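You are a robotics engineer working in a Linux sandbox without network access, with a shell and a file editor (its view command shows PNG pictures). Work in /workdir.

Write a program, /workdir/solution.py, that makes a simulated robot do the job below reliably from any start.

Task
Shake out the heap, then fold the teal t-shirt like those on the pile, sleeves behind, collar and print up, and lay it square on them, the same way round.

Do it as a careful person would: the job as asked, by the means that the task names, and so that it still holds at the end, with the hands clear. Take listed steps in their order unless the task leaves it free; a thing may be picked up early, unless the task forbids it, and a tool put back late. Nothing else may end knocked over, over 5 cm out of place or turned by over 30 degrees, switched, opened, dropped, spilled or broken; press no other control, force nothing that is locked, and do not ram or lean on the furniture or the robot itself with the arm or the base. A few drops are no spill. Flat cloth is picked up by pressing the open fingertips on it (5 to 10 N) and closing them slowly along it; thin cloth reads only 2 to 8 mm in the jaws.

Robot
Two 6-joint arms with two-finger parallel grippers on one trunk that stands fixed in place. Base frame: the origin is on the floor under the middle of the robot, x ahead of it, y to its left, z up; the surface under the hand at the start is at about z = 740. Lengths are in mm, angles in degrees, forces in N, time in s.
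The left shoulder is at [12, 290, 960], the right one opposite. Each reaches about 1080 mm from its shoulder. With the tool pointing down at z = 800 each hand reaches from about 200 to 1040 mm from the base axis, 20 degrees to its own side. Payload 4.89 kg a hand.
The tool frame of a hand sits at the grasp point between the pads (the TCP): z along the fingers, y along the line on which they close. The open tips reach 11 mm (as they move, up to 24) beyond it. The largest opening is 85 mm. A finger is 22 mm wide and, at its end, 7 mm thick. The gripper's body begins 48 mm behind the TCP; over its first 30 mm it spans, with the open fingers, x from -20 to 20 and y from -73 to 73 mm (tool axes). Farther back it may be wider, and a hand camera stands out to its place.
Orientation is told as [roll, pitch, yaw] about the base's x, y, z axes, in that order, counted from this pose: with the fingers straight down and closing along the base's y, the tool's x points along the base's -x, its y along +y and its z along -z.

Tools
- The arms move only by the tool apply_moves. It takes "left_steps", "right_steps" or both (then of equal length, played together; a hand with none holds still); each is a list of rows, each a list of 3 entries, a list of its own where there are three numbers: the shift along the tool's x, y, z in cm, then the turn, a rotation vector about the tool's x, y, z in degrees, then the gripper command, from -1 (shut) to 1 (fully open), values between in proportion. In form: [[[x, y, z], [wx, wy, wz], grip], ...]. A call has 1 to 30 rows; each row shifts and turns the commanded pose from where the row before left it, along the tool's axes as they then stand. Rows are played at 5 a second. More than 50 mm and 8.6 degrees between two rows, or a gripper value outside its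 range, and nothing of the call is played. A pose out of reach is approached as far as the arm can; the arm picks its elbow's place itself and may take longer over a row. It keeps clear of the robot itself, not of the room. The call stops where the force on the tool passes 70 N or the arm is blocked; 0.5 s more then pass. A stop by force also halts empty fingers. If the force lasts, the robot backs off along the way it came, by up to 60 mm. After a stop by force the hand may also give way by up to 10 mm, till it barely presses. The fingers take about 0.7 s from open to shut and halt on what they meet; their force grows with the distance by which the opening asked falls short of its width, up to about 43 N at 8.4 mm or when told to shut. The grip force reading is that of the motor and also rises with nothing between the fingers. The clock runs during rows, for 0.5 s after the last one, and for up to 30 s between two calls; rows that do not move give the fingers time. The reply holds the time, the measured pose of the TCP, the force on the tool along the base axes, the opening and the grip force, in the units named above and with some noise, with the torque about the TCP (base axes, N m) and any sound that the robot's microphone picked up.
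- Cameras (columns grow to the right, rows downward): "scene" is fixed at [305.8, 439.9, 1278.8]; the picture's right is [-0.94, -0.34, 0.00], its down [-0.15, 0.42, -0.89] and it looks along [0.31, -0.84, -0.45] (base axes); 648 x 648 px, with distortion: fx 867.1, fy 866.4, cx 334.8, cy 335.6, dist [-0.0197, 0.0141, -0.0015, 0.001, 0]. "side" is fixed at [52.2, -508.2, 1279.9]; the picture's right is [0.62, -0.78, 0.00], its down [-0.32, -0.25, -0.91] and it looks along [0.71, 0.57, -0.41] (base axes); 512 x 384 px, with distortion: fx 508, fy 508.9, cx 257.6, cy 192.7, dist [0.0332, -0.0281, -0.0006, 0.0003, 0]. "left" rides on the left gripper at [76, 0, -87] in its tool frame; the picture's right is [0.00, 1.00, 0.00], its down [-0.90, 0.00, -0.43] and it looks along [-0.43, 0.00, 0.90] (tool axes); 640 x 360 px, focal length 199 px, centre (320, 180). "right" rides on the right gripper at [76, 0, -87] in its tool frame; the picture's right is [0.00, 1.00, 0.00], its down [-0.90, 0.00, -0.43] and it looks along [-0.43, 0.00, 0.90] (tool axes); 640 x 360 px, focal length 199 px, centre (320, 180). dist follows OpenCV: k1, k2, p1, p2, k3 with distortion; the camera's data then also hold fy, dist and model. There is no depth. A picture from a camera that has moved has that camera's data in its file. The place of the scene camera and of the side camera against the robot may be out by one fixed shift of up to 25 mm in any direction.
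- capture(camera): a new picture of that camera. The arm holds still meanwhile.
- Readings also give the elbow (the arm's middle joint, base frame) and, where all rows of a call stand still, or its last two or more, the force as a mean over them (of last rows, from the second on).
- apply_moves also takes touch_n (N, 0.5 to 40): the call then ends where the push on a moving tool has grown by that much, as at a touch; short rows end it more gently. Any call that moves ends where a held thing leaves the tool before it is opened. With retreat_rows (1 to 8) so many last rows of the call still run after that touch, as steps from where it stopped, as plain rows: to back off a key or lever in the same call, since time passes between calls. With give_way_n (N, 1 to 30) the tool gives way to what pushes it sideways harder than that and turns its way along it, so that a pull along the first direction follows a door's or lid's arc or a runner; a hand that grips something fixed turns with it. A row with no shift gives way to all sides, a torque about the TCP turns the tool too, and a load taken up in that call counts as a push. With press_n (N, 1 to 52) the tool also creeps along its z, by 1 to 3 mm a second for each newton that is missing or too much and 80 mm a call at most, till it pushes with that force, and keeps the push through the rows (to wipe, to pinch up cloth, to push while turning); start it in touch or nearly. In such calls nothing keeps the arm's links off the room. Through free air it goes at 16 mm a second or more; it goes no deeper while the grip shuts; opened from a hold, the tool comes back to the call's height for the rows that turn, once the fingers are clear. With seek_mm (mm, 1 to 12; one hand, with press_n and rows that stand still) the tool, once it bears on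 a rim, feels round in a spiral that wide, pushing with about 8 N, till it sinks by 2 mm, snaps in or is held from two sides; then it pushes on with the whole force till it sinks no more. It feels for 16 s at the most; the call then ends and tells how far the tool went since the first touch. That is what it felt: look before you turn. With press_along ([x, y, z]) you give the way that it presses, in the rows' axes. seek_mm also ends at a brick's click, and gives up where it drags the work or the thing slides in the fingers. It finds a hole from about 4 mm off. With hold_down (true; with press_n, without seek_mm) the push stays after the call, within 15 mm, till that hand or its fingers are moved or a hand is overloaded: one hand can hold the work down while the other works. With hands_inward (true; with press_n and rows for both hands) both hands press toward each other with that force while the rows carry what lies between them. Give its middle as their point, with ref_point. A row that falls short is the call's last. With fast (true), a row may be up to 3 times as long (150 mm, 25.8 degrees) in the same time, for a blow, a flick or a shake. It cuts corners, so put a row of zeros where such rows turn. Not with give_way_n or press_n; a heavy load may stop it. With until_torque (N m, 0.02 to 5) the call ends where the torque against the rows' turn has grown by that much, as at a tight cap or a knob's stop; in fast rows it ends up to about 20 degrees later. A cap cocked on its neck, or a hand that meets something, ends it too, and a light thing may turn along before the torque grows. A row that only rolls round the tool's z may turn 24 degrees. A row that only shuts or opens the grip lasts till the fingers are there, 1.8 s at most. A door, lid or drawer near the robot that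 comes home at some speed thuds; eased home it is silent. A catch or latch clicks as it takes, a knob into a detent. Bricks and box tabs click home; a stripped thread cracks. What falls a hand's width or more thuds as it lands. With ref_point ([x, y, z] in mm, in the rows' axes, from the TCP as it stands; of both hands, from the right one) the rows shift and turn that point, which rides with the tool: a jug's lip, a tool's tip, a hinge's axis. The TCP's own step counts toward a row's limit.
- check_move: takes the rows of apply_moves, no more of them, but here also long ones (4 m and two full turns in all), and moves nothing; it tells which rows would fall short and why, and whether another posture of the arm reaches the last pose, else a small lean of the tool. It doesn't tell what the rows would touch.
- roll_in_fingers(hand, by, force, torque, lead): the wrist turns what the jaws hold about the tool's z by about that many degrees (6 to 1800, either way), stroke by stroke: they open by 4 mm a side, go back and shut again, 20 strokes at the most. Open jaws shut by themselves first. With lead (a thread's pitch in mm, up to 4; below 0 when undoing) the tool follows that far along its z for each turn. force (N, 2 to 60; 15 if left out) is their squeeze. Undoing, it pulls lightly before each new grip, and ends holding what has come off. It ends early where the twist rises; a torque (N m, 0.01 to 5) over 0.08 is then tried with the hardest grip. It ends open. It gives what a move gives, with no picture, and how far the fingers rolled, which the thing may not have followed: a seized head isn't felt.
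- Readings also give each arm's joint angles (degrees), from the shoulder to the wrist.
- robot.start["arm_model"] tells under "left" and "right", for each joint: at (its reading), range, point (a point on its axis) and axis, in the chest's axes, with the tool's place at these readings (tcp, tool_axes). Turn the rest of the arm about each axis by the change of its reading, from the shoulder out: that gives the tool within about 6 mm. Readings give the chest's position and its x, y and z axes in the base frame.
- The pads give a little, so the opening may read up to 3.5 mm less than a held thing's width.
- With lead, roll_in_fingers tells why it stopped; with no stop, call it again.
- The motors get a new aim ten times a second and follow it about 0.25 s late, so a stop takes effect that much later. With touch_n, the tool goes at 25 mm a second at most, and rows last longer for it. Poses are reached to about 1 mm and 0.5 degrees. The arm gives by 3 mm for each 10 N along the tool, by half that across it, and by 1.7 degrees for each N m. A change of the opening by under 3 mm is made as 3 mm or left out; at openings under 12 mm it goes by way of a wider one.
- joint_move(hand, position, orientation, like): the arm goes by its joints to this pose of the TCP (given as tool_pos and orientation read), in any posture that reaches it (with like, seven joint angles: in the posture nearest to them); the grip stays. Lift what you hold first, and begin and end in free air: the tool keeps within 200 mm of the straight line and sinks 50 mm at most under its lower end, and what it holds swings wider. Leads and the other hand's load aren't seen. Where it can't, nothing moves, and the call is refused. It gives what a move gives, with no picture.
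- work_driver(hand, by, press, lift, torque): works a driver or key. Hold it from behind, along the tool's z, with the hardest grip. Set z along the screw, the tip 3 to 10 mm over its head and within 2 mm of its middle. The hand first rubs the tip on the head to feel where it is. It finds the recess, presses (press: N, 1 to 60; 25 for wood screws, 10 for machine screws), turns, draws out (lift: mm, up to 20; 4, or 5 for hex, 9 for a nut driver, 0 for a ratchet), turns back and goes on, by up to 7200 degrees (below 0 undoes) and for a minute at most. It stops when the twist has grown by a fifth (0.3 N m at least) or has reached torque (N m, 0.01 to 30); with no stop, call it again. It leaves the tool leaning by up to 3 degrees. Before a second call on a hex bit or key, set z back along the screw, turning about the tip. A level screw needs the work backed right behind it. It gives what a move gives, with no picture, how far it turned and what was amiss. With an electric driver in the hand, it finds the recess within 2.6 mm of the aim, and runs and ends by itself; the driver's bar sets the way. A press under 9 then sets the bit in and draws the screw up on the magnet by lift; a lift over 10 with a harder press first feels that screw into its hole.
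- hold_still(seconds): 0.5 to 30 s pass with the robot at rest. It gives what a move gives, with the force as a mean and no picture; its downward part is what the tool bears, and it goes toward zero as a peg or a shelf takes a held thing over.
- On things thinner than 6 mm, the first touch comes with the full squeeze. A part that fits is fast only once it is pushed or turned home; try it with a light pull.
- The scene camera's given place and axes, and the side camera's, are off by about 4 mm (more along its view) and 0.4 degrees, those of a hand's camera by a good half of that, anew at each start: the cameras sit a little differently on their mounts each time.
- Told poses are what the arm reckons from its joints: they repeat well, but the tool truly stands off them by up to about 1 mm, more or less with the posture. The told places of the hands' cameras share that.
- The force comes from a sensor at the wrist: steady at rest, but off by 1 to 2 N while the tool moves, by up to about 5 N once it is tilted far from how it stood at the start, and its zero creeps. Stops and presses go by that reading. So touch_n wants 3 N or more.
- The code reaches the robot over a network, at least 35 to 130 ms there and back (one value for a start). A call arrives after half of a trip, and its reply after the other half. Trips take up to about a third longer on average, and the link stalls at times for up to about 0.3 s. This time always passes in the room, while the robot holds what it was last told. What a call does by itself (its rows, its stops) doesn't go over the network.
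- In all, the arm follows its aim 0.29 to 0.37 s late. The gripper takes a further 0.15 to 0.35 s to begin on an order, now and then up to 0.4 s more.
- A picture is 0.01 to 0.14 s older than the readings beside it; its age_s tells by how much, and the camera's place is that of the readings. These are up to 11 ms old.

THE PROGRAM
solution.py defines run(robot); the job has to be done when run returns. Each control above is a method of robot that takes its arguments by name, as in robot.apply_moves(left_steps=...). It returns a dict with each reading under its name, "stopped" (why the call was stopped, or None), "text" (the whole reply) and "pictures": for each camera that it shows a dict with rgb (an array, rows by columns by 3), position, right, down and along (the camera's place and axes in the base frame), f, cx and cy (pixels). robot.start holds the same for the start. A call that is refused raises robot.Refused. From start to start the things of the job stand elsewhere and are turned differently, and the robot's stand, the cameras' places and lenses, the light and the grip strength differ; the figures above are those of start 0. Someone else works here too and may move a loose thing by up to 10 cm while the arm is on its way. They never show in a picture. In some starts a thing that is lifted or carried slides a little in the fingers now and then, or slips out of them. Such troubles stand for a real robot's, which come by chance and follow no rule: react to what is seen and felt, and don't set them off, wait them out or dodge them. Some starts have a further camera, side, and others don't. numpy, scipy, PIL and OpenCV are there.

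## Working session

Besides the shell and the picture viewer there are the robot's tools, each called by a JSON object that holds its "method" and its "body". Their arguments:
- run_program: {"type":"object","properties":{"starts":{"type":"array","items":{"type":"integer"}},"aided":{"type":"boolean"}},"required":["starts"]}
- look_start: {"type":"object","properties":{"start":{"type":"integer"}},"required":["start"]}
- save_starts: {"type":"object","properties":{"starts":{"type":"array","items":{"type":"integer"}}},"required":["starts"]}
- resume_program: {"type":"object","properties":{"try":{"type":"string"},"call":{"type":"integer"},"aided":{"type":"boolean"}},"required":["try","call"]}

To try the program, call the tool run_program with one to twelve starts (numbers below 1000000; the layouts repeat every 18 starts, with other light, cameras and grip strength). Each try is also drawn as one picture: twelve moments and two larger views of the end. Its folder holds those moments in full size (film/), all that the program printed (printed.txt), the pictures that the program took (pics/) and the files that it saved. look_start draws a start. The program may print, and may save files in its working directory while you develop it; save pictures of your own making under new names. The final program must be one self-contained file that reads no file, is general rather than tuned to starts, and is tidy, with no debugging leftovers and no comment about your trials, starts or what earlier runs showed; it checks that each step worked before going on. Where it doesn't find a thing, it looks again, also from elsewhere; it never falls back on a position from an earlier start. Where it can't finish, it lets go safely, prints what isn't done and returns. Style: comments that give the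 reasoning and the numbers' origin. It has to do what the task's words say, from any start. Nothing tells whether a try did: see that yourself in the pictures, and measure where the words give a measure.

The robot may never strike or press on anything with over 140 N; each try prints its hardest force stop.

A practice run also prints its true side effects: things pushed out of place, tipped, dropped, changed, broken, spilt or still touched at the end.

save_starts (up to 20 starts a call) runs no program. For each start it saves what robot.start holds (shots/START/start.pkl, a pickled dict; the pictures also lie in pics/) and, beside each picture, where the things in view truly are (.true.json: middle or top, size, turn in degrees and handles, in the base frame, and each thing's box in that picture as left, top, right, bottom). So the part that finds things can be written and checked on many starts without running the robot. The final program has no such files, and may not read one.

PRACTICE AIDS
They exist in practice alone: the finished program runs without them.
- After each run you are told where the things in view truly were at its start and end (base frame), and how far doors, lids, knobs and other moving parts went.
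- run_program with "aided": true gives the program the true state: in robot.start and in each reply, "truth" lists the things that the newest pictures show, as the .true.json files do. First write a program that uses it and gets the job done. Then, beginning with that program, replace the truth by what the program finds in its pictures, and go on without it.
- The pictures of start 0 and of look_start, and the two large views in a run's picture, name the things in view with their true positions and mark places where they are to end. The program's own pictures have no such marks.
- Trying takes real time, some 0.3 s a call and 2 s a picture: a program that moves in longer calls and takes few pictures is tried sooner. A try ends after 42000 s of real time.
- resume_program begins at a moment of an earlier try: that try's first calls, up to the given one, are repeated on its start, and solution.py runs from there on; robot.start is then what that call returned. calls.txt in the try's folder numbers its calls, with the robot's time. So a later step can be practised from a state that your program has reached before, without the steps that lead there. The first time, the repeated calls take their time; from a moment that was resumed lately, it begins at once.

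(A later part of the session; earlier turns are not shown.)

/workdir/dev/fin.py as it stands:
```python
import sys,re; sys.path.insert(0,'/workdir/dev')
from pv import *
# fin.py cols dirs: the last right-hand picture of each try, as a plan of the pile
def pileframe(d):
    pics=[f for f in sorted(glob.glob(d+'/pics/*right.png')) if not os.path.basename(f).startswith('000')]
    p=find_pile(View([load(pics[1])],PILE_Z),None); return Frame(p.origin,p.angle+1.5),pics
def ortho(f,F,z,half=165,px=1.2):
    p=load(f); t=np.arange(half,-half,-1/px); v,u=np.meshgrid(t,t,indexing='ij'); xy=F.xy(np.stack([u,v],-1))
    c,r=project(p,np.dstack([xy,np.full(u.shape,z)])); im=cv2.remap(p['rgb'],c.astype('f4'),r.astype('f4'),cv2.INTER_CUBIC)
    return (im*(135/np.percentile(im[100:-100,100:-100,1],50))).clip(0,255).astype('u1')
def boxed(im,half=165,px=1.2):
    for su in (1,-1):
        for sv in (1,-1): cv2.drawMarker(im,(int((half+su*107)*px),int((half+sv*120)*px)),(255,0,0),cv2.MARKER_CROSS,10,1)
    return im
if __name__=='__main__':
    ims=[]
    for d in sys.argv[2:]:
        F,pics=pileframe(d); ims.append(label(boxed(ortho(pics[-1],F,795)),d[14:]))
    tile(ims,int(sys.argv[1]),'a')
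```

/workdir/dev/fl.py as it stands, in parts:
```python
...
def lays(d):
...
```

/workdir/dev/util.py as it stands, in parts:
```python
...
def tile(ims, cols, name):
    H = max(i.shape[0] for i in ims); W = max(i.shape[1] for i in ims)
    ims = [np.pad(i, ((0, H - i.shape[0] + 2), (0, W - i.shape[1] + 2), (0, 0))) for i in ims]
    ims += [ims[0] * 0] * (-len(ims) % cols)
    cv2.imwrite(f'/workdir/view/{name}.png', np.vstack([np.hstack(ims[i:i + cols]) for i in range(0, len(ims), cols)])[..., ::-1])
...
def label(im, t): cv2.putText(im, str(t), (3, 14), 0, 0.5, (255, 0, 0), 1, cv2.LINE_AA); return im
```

View /workdir/view/a.png

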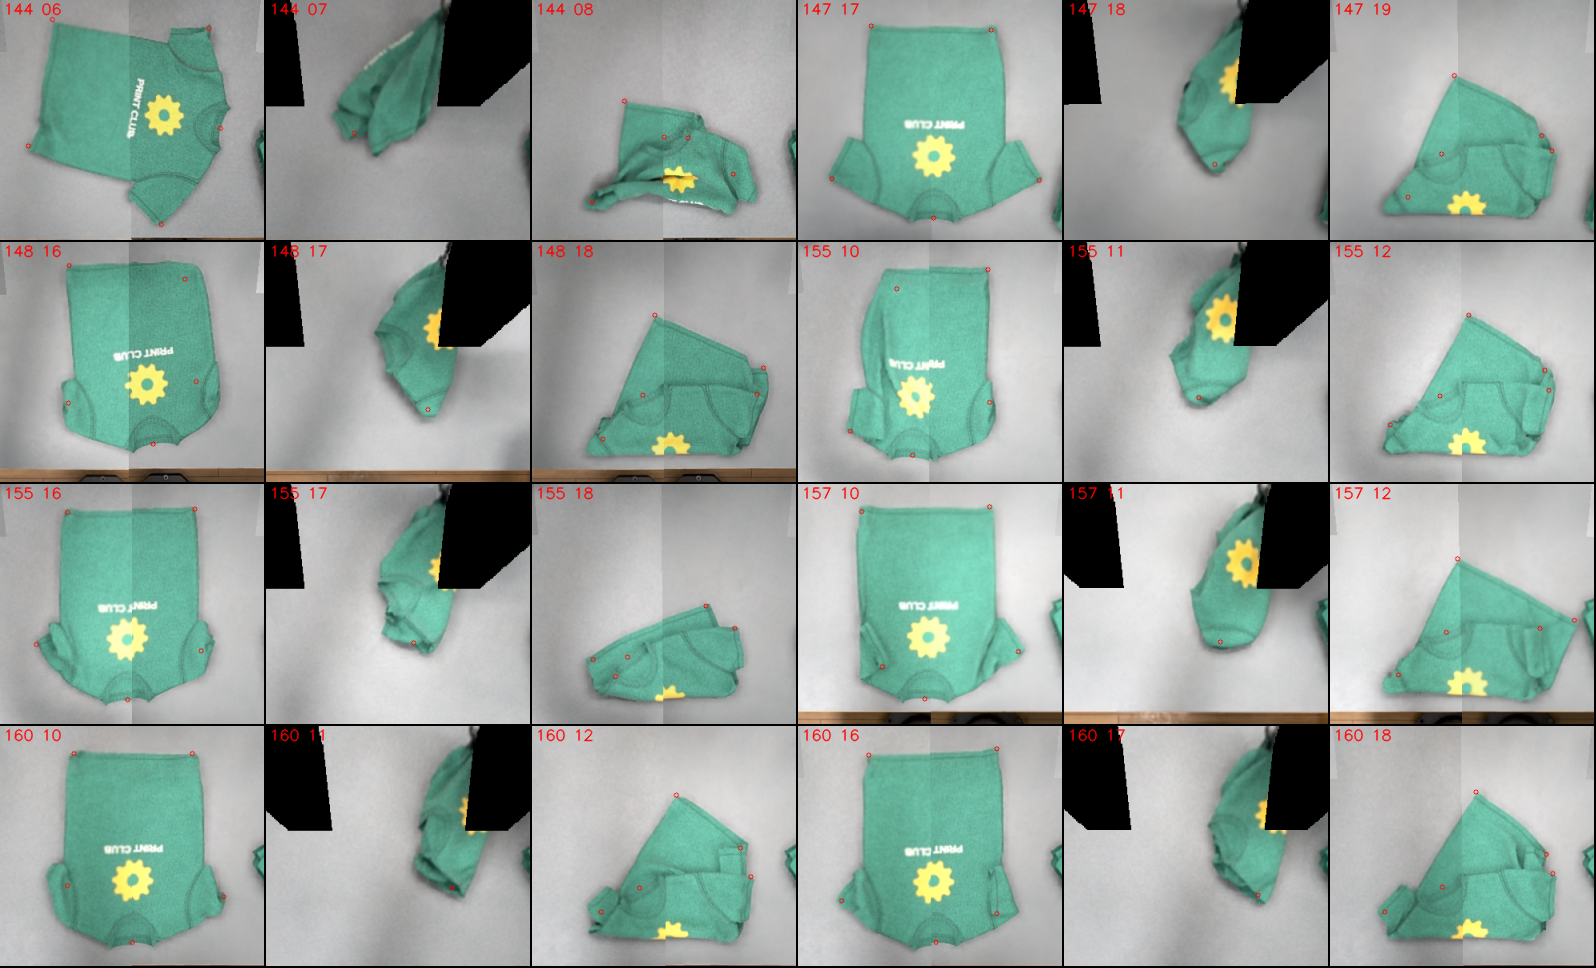

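```bash
cd /workdir; python3 dev/fl.py runs/029_* | cut -c1-150; cat > dev/st2.py <<'E'
from fl import *
ims=[]
for d in sys.argv[2:]:
    F,L=lays(d)
    for n,f,*_ in L: ims.append(label(boxed(ortho(f,F,795)),f'{d[14:]} {n}'))
tile(ims,int(sys.argv[1]),'a')
E
python3 dev/st2.py 4 runs/029_*
```

```text
029_start144 210 off [ 7. 12.] shift 0.47 out 0.72 crease 0.51 | u 113 -103 v 115 -117 size [216. 232.] true u 116 -106 w 222 0 force None first 120
029_start146 217 off [-2. 15.] shift 0.60 out 1.06 crease 0.66 | u 112 -99 v 113 -119 size [212. 232.] true u 114 -104 w 218 2 force None first 180
029_start148 274 off [ 7. -6.] shift 0.40 out 1.16 crease 0.84 | u 103 -117 v 110 -119 size [220. 229.] true u 103 -119 w 223 4 force packet first 0
029_start148 292 off [-13.   2.] shift 1.07 out 2.52 crease 1.21 | u 132 -134 v 137 -113 size [265. 250.] true u 136 -141 w 277 4 force packet first 0
029_start151 115 off [-3. -3.] shift 0.24 out 0.19 crease 0.55 | u 107 -102 v 109 -124 size [209. 233.] true u 108 -103 w 211 7 force None first 300
029_start152 134 off [ 5. 18.] shift 0.71 out 1.09 crease 0.74 | u 110 -109 v 119 -117 size [219. 235.] true u 113 -110 w 223 8 force None first 270
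029_start154 135 off [7. 8.] shift 0.31 out 0.90 crease 1.47 | u 110 -114 v 115 -123 size [223. 237.] true u 111 -118 w 229 10 force None first 90
029_start154 155 off [ 1. -7.] shift 0.39 out 0.70 crease 0.75 | u 109 -117 v 114 -125 size [226. 239.] true u 108 -123 w 231 10 force None first 90
029_start156 104 off [8. 8.] shift 0.33 out 0.53 crease 0.46 | u 105 -101 v 114 -118 size [206. 232.] true u 105 -102 w 207 12 force pile first 0
029_start156 265 off [4. 3.] shift 0.18 out 0.57 crease 0.65 | u 105 -111 v 109 -118 size [216. 227.] true u 105 -115 w 219 12 force pile first 0
029_start157 212 off [-3.  0.] shift 0.27 out 0.47 crease 0.76 | u 102 -112 v 111 -125 size [214. 236.] true u 105 -114 w 218 13 force hang1 first 0
```

View /workdir/view/a.png

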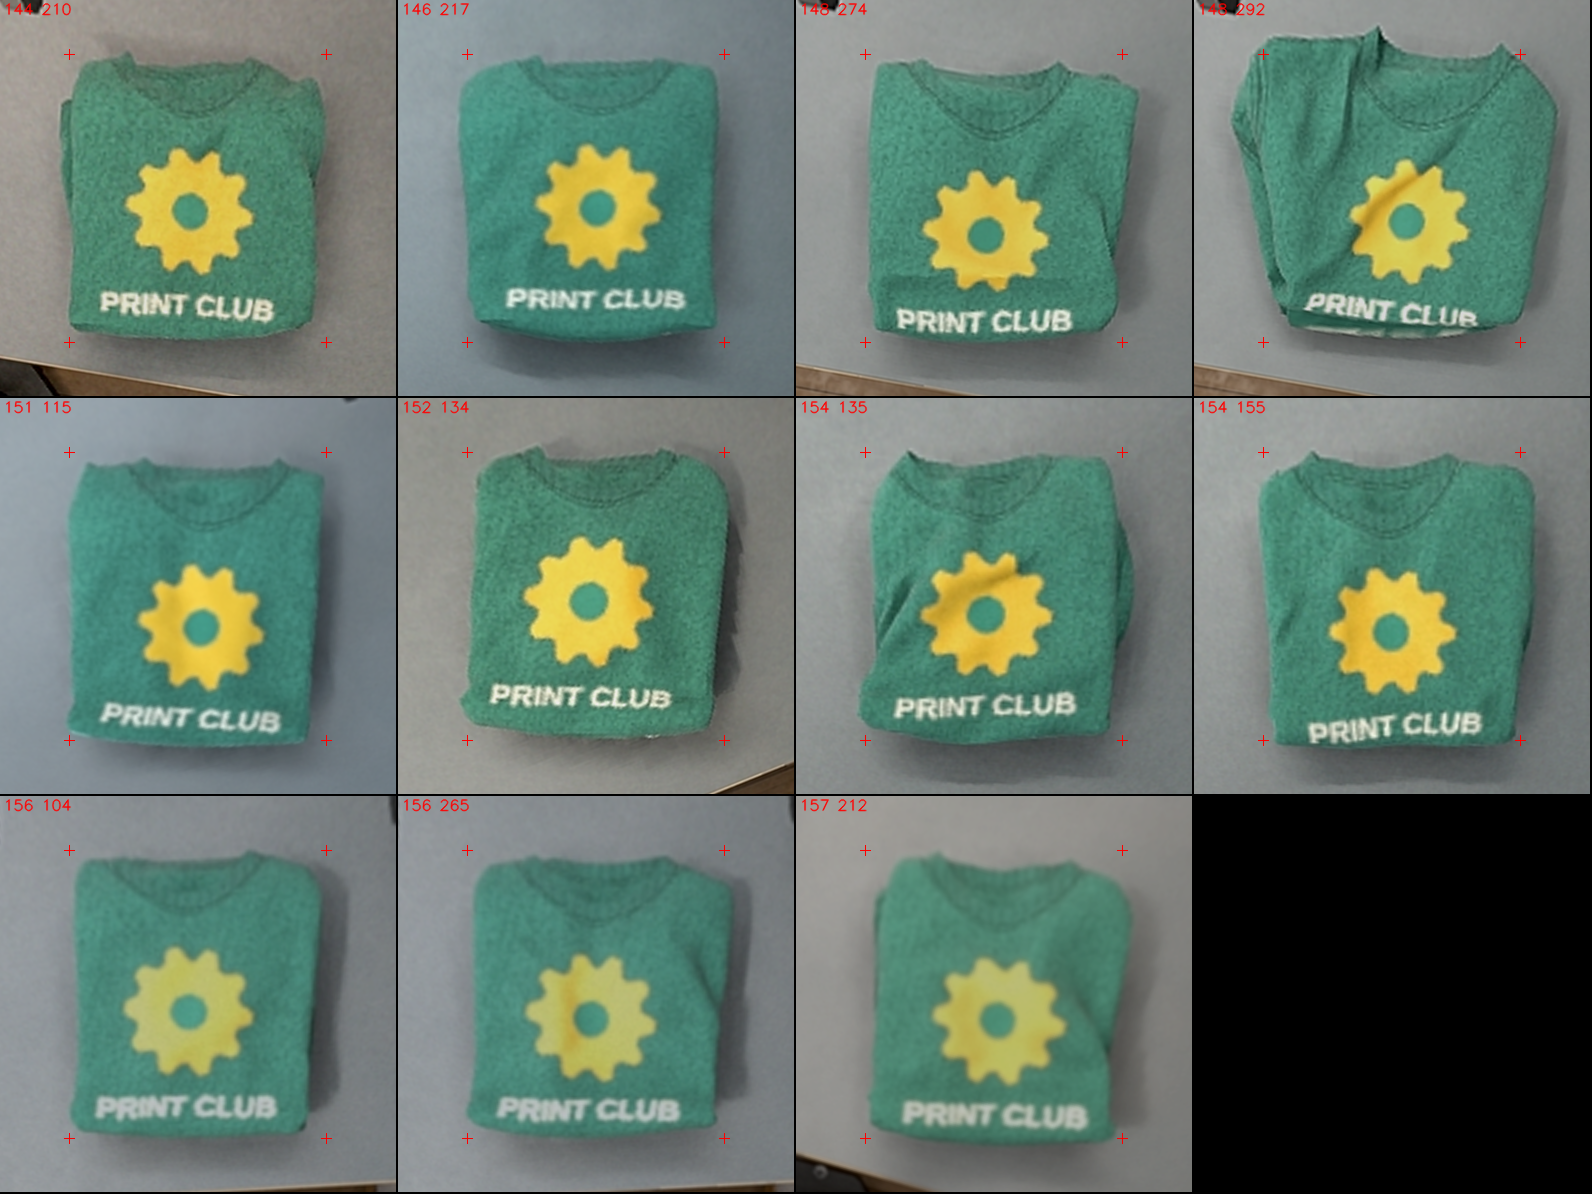

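```bash
cd /workdir; ls; wc -l dev/*.py | tail -40; cat final.sh; cat dev/job.py
```

```text
chk.sh
dev
final.sh
mk.sh
pics
runs
shots
solution.py
start0
view
    47 dev/log.py
     9 dev/m.py
    16 dev/mont.py
    13 dev/mv.py
    21 dev/ortho0.py
    19 dev/p1.py
    13 dev/pv.py
    39 dev/r1.py
     9 dev/r2.py
    13 dev/rv.py
    26 dev/scene.py
   139 dev/see.py
    12 dev/seq.py
   196 dev/shape.py
    14 dev/sq.py
    11 dev/sq2.py
    15 dev/sq3.py
    11 dev/st.py
     6 dev/st2.py
     7 dev/t1.py
    19 dev/t10.py
     8 dev/t11.py
     9 dev/t2.py
    10 dev/t3.py
    31 dev/t4.py
    18 dev/t5.py
    16 dev/t6.py
    25 dev/t7.py
    15 dev/t8.py
    10 dev/t9.py
    10 dev/tab.py
    11 dev/tr.py
    17 dev/tr2.py
    13 dev/tv.py
    12 dev/util.py
    15 dev/var.py
    15 dev/x.py
    11 dev/z.py
     8 dev/zoom.py
  5048 total
cat dev/see.py dev/shape.py dev/arms.py dev/job.py | grep -v '#DEV$' | sed 's/ #FINAL$//' > solution.py

# ---------------------------------------------------------------------------------------------------------------
# The job. Places on the shirt are (u, v) of the flat pattern.

# The strip that the side folds leave is as wide as a folded shirt at the sleeves. It tapers toward the hem, since
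# there each fold rolls outward by some 20 mm while the packet hangs, and must still hide under the shoulders.
WIDTH = {'sleeve': 202.0, 'hem': 163.0}
ROW = {'sleeve': 135.0, 'hem': 460.0}
HALF = np.array([107.0, 118.0])       # half the width and length of a folded shirt, rounded edges included

# Where a hand ends a fold: its place, its height over the table, its lean into the turn and how far it brushes on.
Landing = namedtuple('Landing', 'xy height lean brush')


def hover(xy, z):
    """The pose from which a hand camera has xy in the middle of what its fingers leave free."""
    return pose(np.asarray(xy) - [25, 0], z, 0, (-5, 0), OPEN)


class Job:
    def __init__(self, robot):
        self.arms = Arms(robot)
        self.pile = None          # its frame
        self.near = None          # the x at which the work place begins
        self.middle = None        # the y of its middle
        self.printed = False      # whether the print showed at the last look
        self.carried = False      # whether the shirt has been carried to the pile yet

    # ----- looking

    def overview(self, shift=(0, 0)):
        """Two pictures that together show the whole table."""
        self.arms.move({h: pose(np.add(shift, (560, 220 * SIDE[h])), 1200, 0, (tilt, 0), OPEN)
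                        for h, tilt in zip(HANDS, (5, -15))}, step=100)
        return [self.arms.picture(h) for h in HANDS]

    def search(self, find, what):
        """Looks over the table from one place after another, till find gives something."""
        for shift in ((0, 0), (-100, -120), (130, 100), (0, 250)):
            pictures = self.overview(shift)
            found = find(pictures)
            if found is not None:
                return found, pictures
        raise Lost(what + ' is nowhere to be seen')

    def search_pile(self):
        return self.search(lambda pictures: find_pile(View(pictures, PILE_Z), self.pile), 'the pile')

    def search_shirt(self):
        mask, _ = self.search(lambda pictures: self.shirt_in(View(pictures)), 'the shirt')
        return GRID[mask].mean(0)

    def shirt_in(self, view):
        """The largest piece of cloth beside the pile; the margin covers the pile's sides and its lower shirt."""
        found = pieces(view.cloth & ~grow(filled(self.pile.xy(FOLDED.corners)), 35), 4000)
        return found[0] if found else None

    def look_at_pile(self, xy, z=1080):
        self.arms.move({'right': hover(xy, z), 'left': pose((480, max(300, xy[1] + 600)), 1120, 0, UPRIGHT, OPEN)},
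                       step=100)
        return self.arms.picture('right')

    def locate_pile(self, xy):
        """Measures the pile from right above it, where its height matters least, and sets the work place."""
        for z in (1080, 1130, 1180):
            pile = find_pile(View([self.look_at_pile(xy, z)], PILE_Z), self.pile)
            if pile is not None and pile.share() > 0.65 and np.linalg.norm(pile.origin - xy) < 60:
                break
            say('pile again') #DEV
            xy = (pile or self.search_pile()[0]).origin
        else:
            raise Lost('the pile is not clearly seen')
        # The lower shirt, which lies a little askew, turns the outline by 1.5 degrees against the upper one.
        self.pile = Frame(pile.origin, pile.angle + 1.5)
        # The spread shirt reaches 273 mm to each side. It lies as near the robot's middle as the pile allows.
        self.middle = max(pile.xy(FOLDED.corners)[:, 1].max() + 300, 0)
        say('pile', np.round(pile.origin), round(pile.angle, 1), round(pile.share(), 2), 'truth', PILE.get('centre'), PILE.get('yaw'), 'middle', round(self.middle)) #DEV

    def survey(self):
        """Finds the pile and the table's edge, and returns where the shirt lies."""
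        pile, pictures = self.search_pile()
        view = View(pictures)
        self.near = max(near_edge(view, pile), 365)       # any nearer, the arms would be cramped
        say('near', self.near) #DEV
        self.locate_pile(pile.origin)
        mask = self.shirt_in(view)
        return self.search_shirt() if mask is None else GRID[mask].mean(0)

    def see_shirt(self, xy, z=1150, hands=HANDS, level=TABLE_Z + 5):
        """The shirt's mask, from above xy. Unless all of it shows, both hands look again from higher up."""
        a = self.arms
        for height, eyes in ((z, hands), (1170, HANDS), (1230, HANDS)):
            xy = np.clip(xy, (380, self.pile.origin[1] + 60), (780, 380))      # in reach, and clear of the wall
            a.move({h: hover(xy + [0, 140 * SIDE[h] * (len(eyes) - 1)], height) for h in eyes}, step=110)
            view = View([a.picture(h) for h in eyes], level)
            mask = self.shirt_in(view)
            if mask is not None and view.seen[grow(mask, 6)].all():
                break
            say('look again') #DEV
            xy = self.search_shirt() if mask is None else GRID[mask].mean(0)
        if mask is None:
            raise Trouble('the shirt is out of reach')
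        self.printed = area(mask & view.yellow) > 1500
        show(view, 'look', TRUTH.get('own_corners', []) + [TRUTH['neck']] if TRUTH else []) #DEV
        return mask

    # ----- handling

    def aside(self, hand):
        """A pose in which an idle hand is out of the other's way, wherever that works on the shirt."""
        return pose((390, self.middle + 450 * SIDE[hand]), 1150, 0, UPRIGHT, OPEN)

    def make_room(self):
        """Leaves the whole table to the right hand."""
        self.arms.move({'left': pose((400, 540), 1120, 0, UPRIGHT, OPEN)}, step=100)

    def let_go(self, hands=HANDS, opening=30):
        """Opens only so far that the fingers don't push the cloth apart, and lifts them off it."""
        a = self.arms
        a.move({h: pose(opening=opening) for h in hands}, {h: pose(z=a.tip(h)[2] + 60) for h in hands}, step=35)

    def check_hold(self, hands=HANDS):
        if not all(self.arms.holds(h) for h in hands):
            raise Trouble('the cloth has left the fingers')

    def grasp(self, spots, inward, opening, **options):
        """Pinches, and again farther inward if a hand holds less than 2 mm. Returns how much farther that was."""
        a = self.arms
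        for deeper in (0, 6, 12):
            shifted = {h: (xy + deeper * inward[h], *how) for h, (xy, *how) in spots.items()}
            a.pinch(shifted, opening + deeper, **options)
            if all(a.holds(h, 1.95) for h in spots):
                return deeper
            say('EMPTY') #DEV
            self.let_go(list(spots))
        raise Trouble('the fingers closed on nothing')

    def shake(self, hands, stroke):
        """Two quick strokes there and back, and a pause in which the cloth swings out."""
        a = self.arms
        strokes = [{h: pose(a.tip(h)[:2] + out * np.array(stroke[:2]), a.tip(h)[2] + out * stroke[2]) for h in hands}
                   for out in (1, 0, 1, 0)]
        a.move(*strokes, {'rows': 2}, step=140)
        self.check_hold(hands)

    def pair(self):
        """A function that gives legs for both hands, which keep the cloth between them as taut and as untwisted as
        it was taken. more pulls them apart; lean tips the left hand away from the right one.
        """
        a = self.arms
        line = a.tip('left')[:2] - a.tip('right')[:2]
        yaws = {h: a.aim[h][3] + 90 - heading(line) for h in HANDS}

        def at(xy, z, angle=0.0, more=0.0, lean=0.0):
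            half = (np.linalg.norm(line) + more) / 2 * unit(angle + 90)
            tilts = {'left': lean * unit(angle - 90), 'right': UPRIGHT}
            # A wrist rolls 175 degrees each way, of which the arm's own heading takes up to 40.
            return {h: pose(xy + SIDE[h] * half, z, np.clip(yaws[h] + angle, -135, 135), tilts[h]) for h in HANDS}
        return at

    def put_down(self):
        """After a mishap: lays whatever the hands still hold on the work place, and takes them clear."""
        a = self.arms
        full = [h for h in HANDS if a.holds(h)]
        empty = [h for h in HANDS if h not in full]
        if empty:
            self.let_go(empty)
        if full:
            a.move({h: pose(z=max(a.tip(h)[2], 950)) for h in HANDS}, {h: self.aside(h) for h in empty}, step=80)
            centre = np.mean([a.tip(h)[:2] for h in full], axis=0)
            a.move(*[{h: pose(a.tip(h)[:2] - centre + (self.near + x, self.middle), z, tilt=UPRIGHT) for h in full}
                     for x, z in ((400, 1150), (150, TABLE_Z + 35))], step=60)
            self.let_go(full)
        a.move({h: pose(z=max(a.tip(h)[2], 950)) for h in HANDS}, step=80)

    # ----- shaking out

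    def shake_and_lay_inward(self, length):
        """Lifts the shirt till it hangs so long between the hands, shakes it and lays it with its low end far.

        The hands lay it down by coming in as fast as they sink.
        """
        a, at, near, y = self.arms, self.pair(), self.near, self.middle
        a.move({h: pose(z=a.tip(h)[2] + 100) for h in HANDS}, at((near + 380, y), TABLE_Z + length + 20, more=5),
               step=80)
        self.shake(HANDS, (100, 0, 0))
        a.move(at((near + 80 + length, y), TABLE_Z + length - 5, more=5), {'rows': 2},
               at((near + 130, y), TABLE_Z + 45, more=5), at((near + 70, y), TABLE_Z + 15, more=5), step=60)
        self.check_hold()
        self.let_go()

    def open_out(self, spot, outward):
        """Hangs the shirt by one end, and then by that and the end that hung lowest.

        From a sleeve that gives the other sleeve, so the body hangs open between the hands and its hem comes to lie
        free. The lowest end is found and taken by drawing the hanging shirt out into a strip on the table.
        """
        a = self.arms
        self.make_room()
        self.grasp({'right': (spot, outward + 90)}, {'right': -unit(outward)}, 55, top=TABLE_Z + 6, over=144)
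        # The shirt hangs some 530 mm long. The strip runs aslant, so that each hand has one end in easy reach.
        start, way = np.array([self.near + 20, min(self.middle + 120, 200)]), unit(-25)
        a.move({'right': pose(z=950)}, {'right': pose(start + [60, -20], TABLE_Z + 550, 60, UPRIGHT)}, step=80)
        self.shake(['right'], (0, 0, -100))
        a.move({'right': pose(start, TABLE_Z + 540)}, {'rows': 2}, {'right': pose(start + 530 * way, TABLE_Z + 30)},
               step=60)
        self.check_hold(['right'])

        a.move({'left': hover(start + 130 * way, 1130)}, step=110)
        view = View([a.picture('left')]); mask = self.shirt_in(view) #DEV
        mask = self.shirt_in(View([a.picture('left')])) #FINAL
        if mask is None:
            raise Trouble('the shirt is not where it was laid')
        held, cloth = a.tip('right')[:2], GRID[mask]
        away = np.linalg.norm(cloth - held, axis=1)
        end = cloth[away > away.max() - 30].mean(0)
        say('strip length', away.max()); show(view, 'strip', [end]) #DEV
        if away.max() < 280:      # no longer than a heap
            raise Trouble('the shirt has not come apart')
        self.grasp({'left': (end, heading(end - held) + 90)}, {'left': unit(heading(held - end))}, 55, top=TABLE_Z + 6)
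        self.shake_and_lay_inward(350)                # from the sleeves to the hem

    def take_edge(self, mask, edge, half, inset):
        """Pinches the shirt at half to each side of a frame that heads out of it, and inset behind that frame."""
        # Closing along the edge makes a pleat that runs down the shirt, which doesn't turn the edge over. Beyond
        # 40 degrees one hand would have to turn right round, to keep its camera from the other.
        closing = 90 + np.clip(edge.angle, -40, 40)
        self.grasp({h: (onto_cloth(mask, edge.xy((s * half, -inset))), closing) for h, s in SIDE.items()},
                   {h: -unit(edge.angle + 35 * s) for h, s in SIDE.items()}, 45)

    def hang_by_shoulders(self, mask, shirt):
        self.take_edge(mask, Frame(shirt.origin, wrap(shirt.angle + 180)), 135, 62)
        self.shake_and_lay_inward(430)                # from the shoulders to the hem

    def hang_by_hem(self, mask, hem, half):
        """Hangs the shirt by the corners of its hem, shakes it and lays it away from the robot."""
        a, y = self.arms, self.middle
        self.take_edge(mask, hem, half - 13, 15)
        # The shirt is 481 mm long, and its low end swings after the hands. So they start short of the work place,
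        # and end 20 mm beyond where it would just lie flat: that pull draws the wrinkles out.
        at = self.pair()
        start, end = max(self.near - 50, 340), self.near + 485
        here = (a.tip('left')[0] + a.tip('right')[0]) / 2
        a.move({h: pose(z=TABLE_Z + 60) for h in HANDS}, at(((here + start) / 2 + 60, y), TABLE_Z + 260),
               at((start + 30, y), TABLE_Z + 550), step=80)
        if FORCE(self, 'hang1'): a.move({'left': pose(opening=30)}) #DEV
        if FORCE(self, 'hang2'): a.move(at((self.near + 250, y), 1200)); a.move({h: pose(opening=30) for h in HANDS}) #DEV
        self.shake(HANDS, (100, 0, 0))
        a.move(at((start, y), TABLE_Z + 495), {'rows': 4}, step=60)
        a.move(at((end - 40, y), TABLE_Z + 35), at((end, y), TABLE_Z + 9), step=60)
        self.check_hold()
        # The opening fingers move outward on the cloth, which spreads the pleats that they held.
        a.move({h: pose(z=TABLE_Z + 3) for h in HANDS}, {'rows': 2})
        spreading = [{h: pose(a.aim[h][:2] + [0, out * SIDE[h]], opening=opening) for h in HANDS}
                     for out, opening in ((0, 20), (10, 40), (20, 40))]
        a.move(*spreading, {'rows': 2}, {h: pose(z=TABLE_Z + 65) for h in HANDS}, step=35)

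    def spread(self, xy):
        """Looks and hangs the shirt by turns till it lies flat, print down, collar near. Returns its frame and mask."""
< truncated lines 312-338 >
...             self.hang_by_hem(mask, *hem)
                by_hem += 1
                continue
            else:
                # An end that was held may be two, pinched together. The one that hung lowest is single.
                self.open_out(*loose_end(mask, shoulder, within=50))
            by_hem = 0
        raise Trouble('the shirt does not come to lie flat')

    # ----- folding

    def turn_over(self, landings, way, rise):
        """Carries the pinched edge along an arch to where each hand lands, and lets go.

        The arch is flatter than a half circle by the factor rise, so the flap never pulls at what lies flat. The
        hands lean into the turn, and leave by brushing on along the way: both tip the pinched margin forward.
        """
        a = self.arms
        legs = []
        for angle in np.linspace(0, np.pi, 8)[1:]:
            part, leg = (1 - np.cos(angle)) / 2, {}
            for h, to in landings.items():
                xy, z, tilt = a.aim[h][:2], max(a.aim[h][2], TABLE_Z + 4), a.aim[h][4:6]
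                arch = rise * np.linalg.norm(to.xy - xy) / 2 * np.sin(angle)
                leg[h] = pose(xy + part * (to.xy - xy), z + part * (TABLE_Z + to.height - z) + arch,
                              tilt=tilt - angle / np.pi * (to.lean + tilt @ way) * way)
            legs.append(leg)
        a.move(*legs, step=70)
        self.check_hold(landings)
        brushed = {h: pose(to.xy + to.brush * way, TABLE_Z + to.height + 4) for h, to in landings.items()}
        a.move({h: pose(opening=30) for h in landings}, {'rows': 2}, {'step': 20, **brushed}, {'rows': 1},
               {h: pose(brushed[h][:2] + 20 * way, TABLE_Z + 90) for h in landings})

    def fold_side(self, shirt, mask, s, lines):
        """Folds in the side s (1 or -1); lines holds the u of the fold at the sleeve and at the hem.

        Whatever still stands out afterwards is folded again. Returns the new mask.
        """
        a, way = self.arms, -s * shirt.axes[0]
        hands = dict(zip(('hem', 'sleeve'), HANDS[::s]))      # the hand of that side takes the far end
        opening = 32.0            # a small pinch leaves a small margin that could be turned back
        for tries_left in (3, 2, 1, 0):
            outline = Outline(mask, shirt)
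            rows = {'sleeve': ROW['sleeve'], 'hem': outline.end(1, outline.side(s, 400) - s * 50) - 22}
            edges = {part: outline.side(s, v) for part, v in rows.items()}
            out = [part for part in rows if s * (edges[part] - lines[part]) > 28]       # less can't be pinched
            say('side', s, 'edges', {k: round(v) for k, v in edges.items()}, 'lines', {k: round(v) for k, v in lines.items()}, out, profile(outline)) #DEV
            if not out:
                return mask
            if not tries_left:
                break
            landings = {}
            for part in out:
                h = hands[part]
                spot = shirt.xy((edges[part] - s * (opening / 2 - 2), rows[part]))      # both tips just on the cloth
                if not landings:
                    a.move({k: pose(spot + 100 * way, 950) if k == h else self.aside(k) for k in HANDS}, step=110)
                else:
                    # The sleeve's hand has crossed over. It draws back and leans away to let the other arm pass.
                    first = hands['sleeve']
                    a.move({first: pose(shirt.xy((s * 180, rows['sleeve'])), TABLE_Z + 45)},
                           {first: pose(shirt.xy((s * 165, rows['sleeve'])), tilt=-35 * way)})
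                    a.move({h: pose(spot, 950, 0, UPRIGHT)}, step=110)
                deeper = self.grasp({h: (spot, shirt.angle + 90)}, {h: way}, opening)
                # The cloth leaves the pinch where the inner tip was set, and that point is mirrored in the fold.
                # The closing fingers have drawn the shirt toward them by about a third of their opening.
                inner = edges[part] - s * (opening - 2 + 1.5 * deeper)
                xy = shirt.xy((2 * (lines[part] + s * 0.3 * opening) - inner, rows[part]))
                # The sleeve is the thicker part. At the hem a longer brush would push the other flap back.
                landings[h] = Landing(xy, 27, 35, 40) if part == 'sleeve' else Landing(xy, 17, 20, 22)
            self.turn_over(landings, way, rise=0.75)
            mask = self.see_shirt(shirt.xy((0, 240)))
        raise Trouble('a side does not stay folded')

    def fold_sides(self, shirt, mask):
        """Folds the flat shirt into a strip and returns that strip's frame and mask."""
        outline = Outline(mask, shirt)
        centre = (outline.side_line(1, 250, 440) + outline.side_line(-1, 250, 440)) / 2
        say('frame', np.round(shirt.origin), round(shirt.angle, 1), 'centre', centre(135).round(), centre(460).round()) #DEV
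        # At the sleeves the middle lies between the collar's (u = 0) and the body's.
        mask = self.fold_side(shirt, mask, 1, {'sleeve': centre(250) / 2 + WIDTH['sleeve'] / 2,
                                               'hem': centre(ROW['hem']) + WIDTH['hem'] / 2})
        # The second fold is measured from the first as that came out, so their errors don't add up in the width.
        first = Outline(mask, shirt).side_line(1, 70, 450)
        mask = self.fold_side(shirt, mask, -1, {part: first(v) - WIDTH[part] for part, v in ROW.items()})
        outline = Outline(mask, shirt)
        left, right = outline.side_line(1, 70, 450), outline.side_line(-1, 70, 450)
        if not (185 < (left - right)(ROW['sleeve']) < 232 and 135 < (left - right)(ROW['hem']) < 215):
            raise Trouble('the strip is not as wide as the pile')
        centre = (left + right) / 2
        return Frame(shirt.xy((centre(0), 0)), shirt.angle + heading((1, centre.deriv()(0)))), mask

    def fold_half(self, strip, mask):
        """Brings the hem to the collar. The pinches lie near the strip's edges, where they also take the flaps."""
        outline, way, opening = Outline(mask, strip), -strip.axes[1], 40
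        collar = min(outline.end(-1, u) for u in (55, -55))
        spots, landings = {}, {}
        for h, s in SIDE.items():
            hem = outline.end(1, 55 * s)
            # Side by side the hands need 110 mm between their tips, and a lean of 6 degrees to part their wrists.
            u = s * max(58, s * outline.side(s, hem - 28) - 20)
            tilt = self.arms.stance(h, strip.xy((u, hem - 10)), strip.angle, 6)[1]
            lean = np.hypot(*tilt)
            # One tip is set beside the hem: so short a margin springs straight when let go, a longer one stays
            # doubled. A leaning finger takes the cloth only with a corner, 8 mm from its middle, and needs more.
            bite, corner = 24 + lean / 3, tilt * 8 / max(lean, 20)
            spots[h] = strip.xy((u, hem - bite + opening / 2)) + corner, strip.angle, 6
            # The two leans together must leave the camera above the table.
            landings[h] = Landing(strip.xy((u, collar + bite + 3)) + corner, 26, 50 - lean / 3, 30)
        deeper = self.grasp(spots, dict.fromkeys(HANDS, way), opening, top=TABLE_Z + 8)
        self.turn_over({h: to._replace(xy=to.xy - 1.5 * deeper * way) for h, to in landings.items()}, way, rise=0.7)

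    def find_fold(self, strip):
        """Checks the packet and returns the frame of its fold: in the middle of that edge, heading out of it."""
        mask = self.see_shirt(strip.xy((0, 200)), 1130, level=TABLE_Z + 15)
        outline = Outline(hull(mask), strip)          # the white lettering on the fold leaves notches in the mask
        say('packet', profile(outline)) #DEV
        width, length = np.ptp(outline.uv, axis=0)
        if not (185 < width < 245 and 205 < length < 290 and area(mask) > 0.75 * width * length):
            raise Trouble('the packet is not square')
        ends = [outline.end(1, u) for u in (70, -70)]
        v = np.mean(ends)
        u = (outline.side(1, v - 40) + outline.side(-1, v - 40)) / 2
        return Frame(strip.xy((u, v)), strip.angle + heading((140, ends[1] - ends[0])))

    # ----- stacking

    def lift_by_fold(self, fold, floor):
        """Takes the packet by both ends of its fold, one tip beside it and one on it, and lifts it till it hangs."""
        # The fold heads away from the robot on the table. On the pile it heads toward it, and the arms cross.
        s, lean = (1, 0) if floor == TABLE_Z else (-1, 18)
        angle = wrap(fold.angle, 180)
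        self.grasp({'left': (fold.xy((75 * s, -8)), angle, lean), 'right': (fold.xy((-75 * s, -8)), angle)},
                   dict.fromkeys(HANDS, -fold.axes[1]), 46, top=floor + 13)
        at = self.pair()
        self.arms.move(at(fold.xy((0, -50)), floor + 110, angle, lean=lean),
                       at(fold.xy((0, -130)), PILE_Z + 275, angle, lean=lean), step=60)
        self.check_hold()
        return at

    def lay_on_pile(self, at):
        """Lays the hanging packet down from the pile's far edge to its near one.

        It hangs some 230 mm long. Its loose ends touch down at the far edge and the hands come in as fast as they
        sink; they end where the fold, as it rolls out of the fingers, just reaches the near edge. They keep the fold
        taut by 5 mm. The left hand leans away, since its arm reaches across the right one; that sets the cloth
        3 mm to the right.
        """
        a, pile = self.arms, self.pile
        over, *down = (at(pile.xy((3, v)), PILE_Z + height, pile.angle, more=5, lean=lean)
                       for v, height, lean in ((122, 255, 10), (122, 238, 10), (-54, 55, 22), (-89, 26, 22)))
        a.move(over, {'rows': 7}, step=55)            # the pause lets it swing out
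        if FORCE(self, 'carry'): a.move({'left': pose(opening=30)}) #DEV
        self.check_hold()
        a.picture('right'); a.picture('scene') #DEV
        a.move(*down, step=50)
        self.check_hold()
        a.picture('left'); a.picture('right') #DEV
        self.let_go(opening=36)
        a.move({h: pose(a.tip(h)[:2] + [60, 150 * (h == 'left')], 950) for h in HANDS}, step=100)

    def see_stack(self):
        """The plan of the pile's top, and the cloth of the pile with all that lies on it."""
        view = View([self.look_at_pile(self.pile.origin)], PILE_Z + 20)
        on_pile = filled(self.pile.xy(FOLDED.corners))
        return view, ndimage.binary_propagation(on_pile & view.cloth, mask=view.cloth)

    def inspect(self, bare):
        """Returns where to take the fold of the top shirt, and that shirt's worst flaw as a share of what is allowed.

        Its edges don't show against the shirts under it, so it is judged by its print, which lies 95 mm from the
        fold and 160 mm from the collar's tips, and by the cloth outside the bare pile. Its edges and its width may
        be off by 25 mm, less the 2 mm that a drooping edge hides, and cloth may stick out of it by 15 mm. On a
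        smooth chest the weave makes the brightness vary by 2 %; creases add half as much.
        """
        pile = self.pile
        view, cloth = self.see_stack()
        gear = min(view.gears(), key=lambda xy: np.linalg.norm(xy - pile.origin), default=None)
        show(view, 'end', TRUTH['own_corners'] + [TRUTH['neck']] if TRUTH else [], [pile.xy(FOLDED.corners)]); self.arms.picture('scene') #DEV
        for dy in (-60, 70): self.arms.move({'right': hover(pile.origin + [10, dy], 1020)}, step=100); self.arms.picture('right') #DEV
        off, flaw = np.zeros(2), np.inf
        if gear is not None:
            off, outside = pile.uv(gear) - (0, 95 - HALF[1]), pile.uv(GRID[cloth & ~grow(bare, 3)])
            shift = max(*abs(off), (abs(outside) - HALF).max(initial=0))
            too_wide = np.ptp(pile.uv(GRID[cloth])[:, 0]) - 2 * HALF[0]
            u, v = (outside - pile.uv(gear)).T
            sticking_out = np.max([abs(u) - HALF[0], v - 160], initial=0)
            chest = filled(Frame(gear, pile.angle).xy([(85, -60), (85, 65), (-85, 65), (-85, -60)]))
            flaw = max(shift / 23, too_wide / 21, sticking_out / 15, view.creasing(chest) / 0.031)
            say('end', profile(Outline(hull(cloth), Frame(pile.xy((0, -120)), pile.angle))), 'gear off', off.round(), f'shift {shift:.0f} wide {too_wide:.0f} out {sticking_out:.0f} crease {1000 * view.creasing(chest):.0f} flaw {100 * flaw:.0f}') #DEV
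        # The fingers need the pile under them, so a fold that overhangs is taken at the pile's edge.
        return Frame(pile.xy(np.clip(off, (-15, 0), (15, 60)) - (0, HALF[1])), pile.angle + 180), flaw

    def stack(self, strip):
        """Lays the packet on the pile. If it doesn't lie neatly it is laid once more, which smooths and centres it."""
        self.locate_pile(self.pile.origin)            # it may have been moved meanwhile
        bare = self.see_stack()[1]
        fold = self.find_fold(strip)
        self.carried = True
        for floor in (TABLE_Z, PILE_Z):
            self.lay_on_pile(self.lift_by_fold(fold, floor))
            fold, flaw = self.inspect(bare)
            if FORCE(self, 'pile'): break #DEV
            if FORCE(self, 'relay'): continue #DEV
            if flaw < 1:
                return
        raise Trouble('the shirt does not lie neatly on the pile')

    def fetch_back(self):
        """Returns where the shirt lies after a mishap at the pile. If none of it is beside the pile, it is on top.

        It is then taken off by a light pinch of its top layer, from which it falls open.
        """
        for _ in range(3):
            mask = self.shirt_in(View(self.overview(), PILE_Z))
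            if mask is not None:
                return GRID[mask].mean(0)
            self.make_room()
            self.grasp({'right': (self.pile.xy((0, 30)), 90)}, {'right': unit(180)}, 40, top=PILE_Z + 12)
            self.arms.move({'right': pose(z=PILE_Z + 440)}, step=60)      # till it hangs clear of the pile
            self.put_down()
        return self.search_shirt()

    def do(self):
        """One go at the whole job."""
        strip, mask = self.fold_sides(*self.spread(self.fetch_back() if self.carried else self.survey()))
        if FORCE(self, 'strip'): raise Trouble('forced') #DEV
        self.fold_half(strip, mask)
        if FORCE(self, 'packet'): raise Trouble('forced') #DEV
        self.stack(strip)


@guarded #DEV
def run(robot):
    choose(robot) #DEV
    job = Job(robot)
    for _ in range(4):
        try:
            job.do()
            print('Done: the shirt lies folded on the pile.')
            return
        except Lost as lost:
            print(f'Not done: {lost}.')
            return
        except Trouble as trouble:
            print(f'Mishap: {trouble}.')
            say('TROUBLE', trouble) #DEV
            try:
                job.put_down()
            except Trouble as further:
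                print(f'Mishap: {further}.')
    print('Not done: the shirt does not lie neatly folded on the pile.')
```

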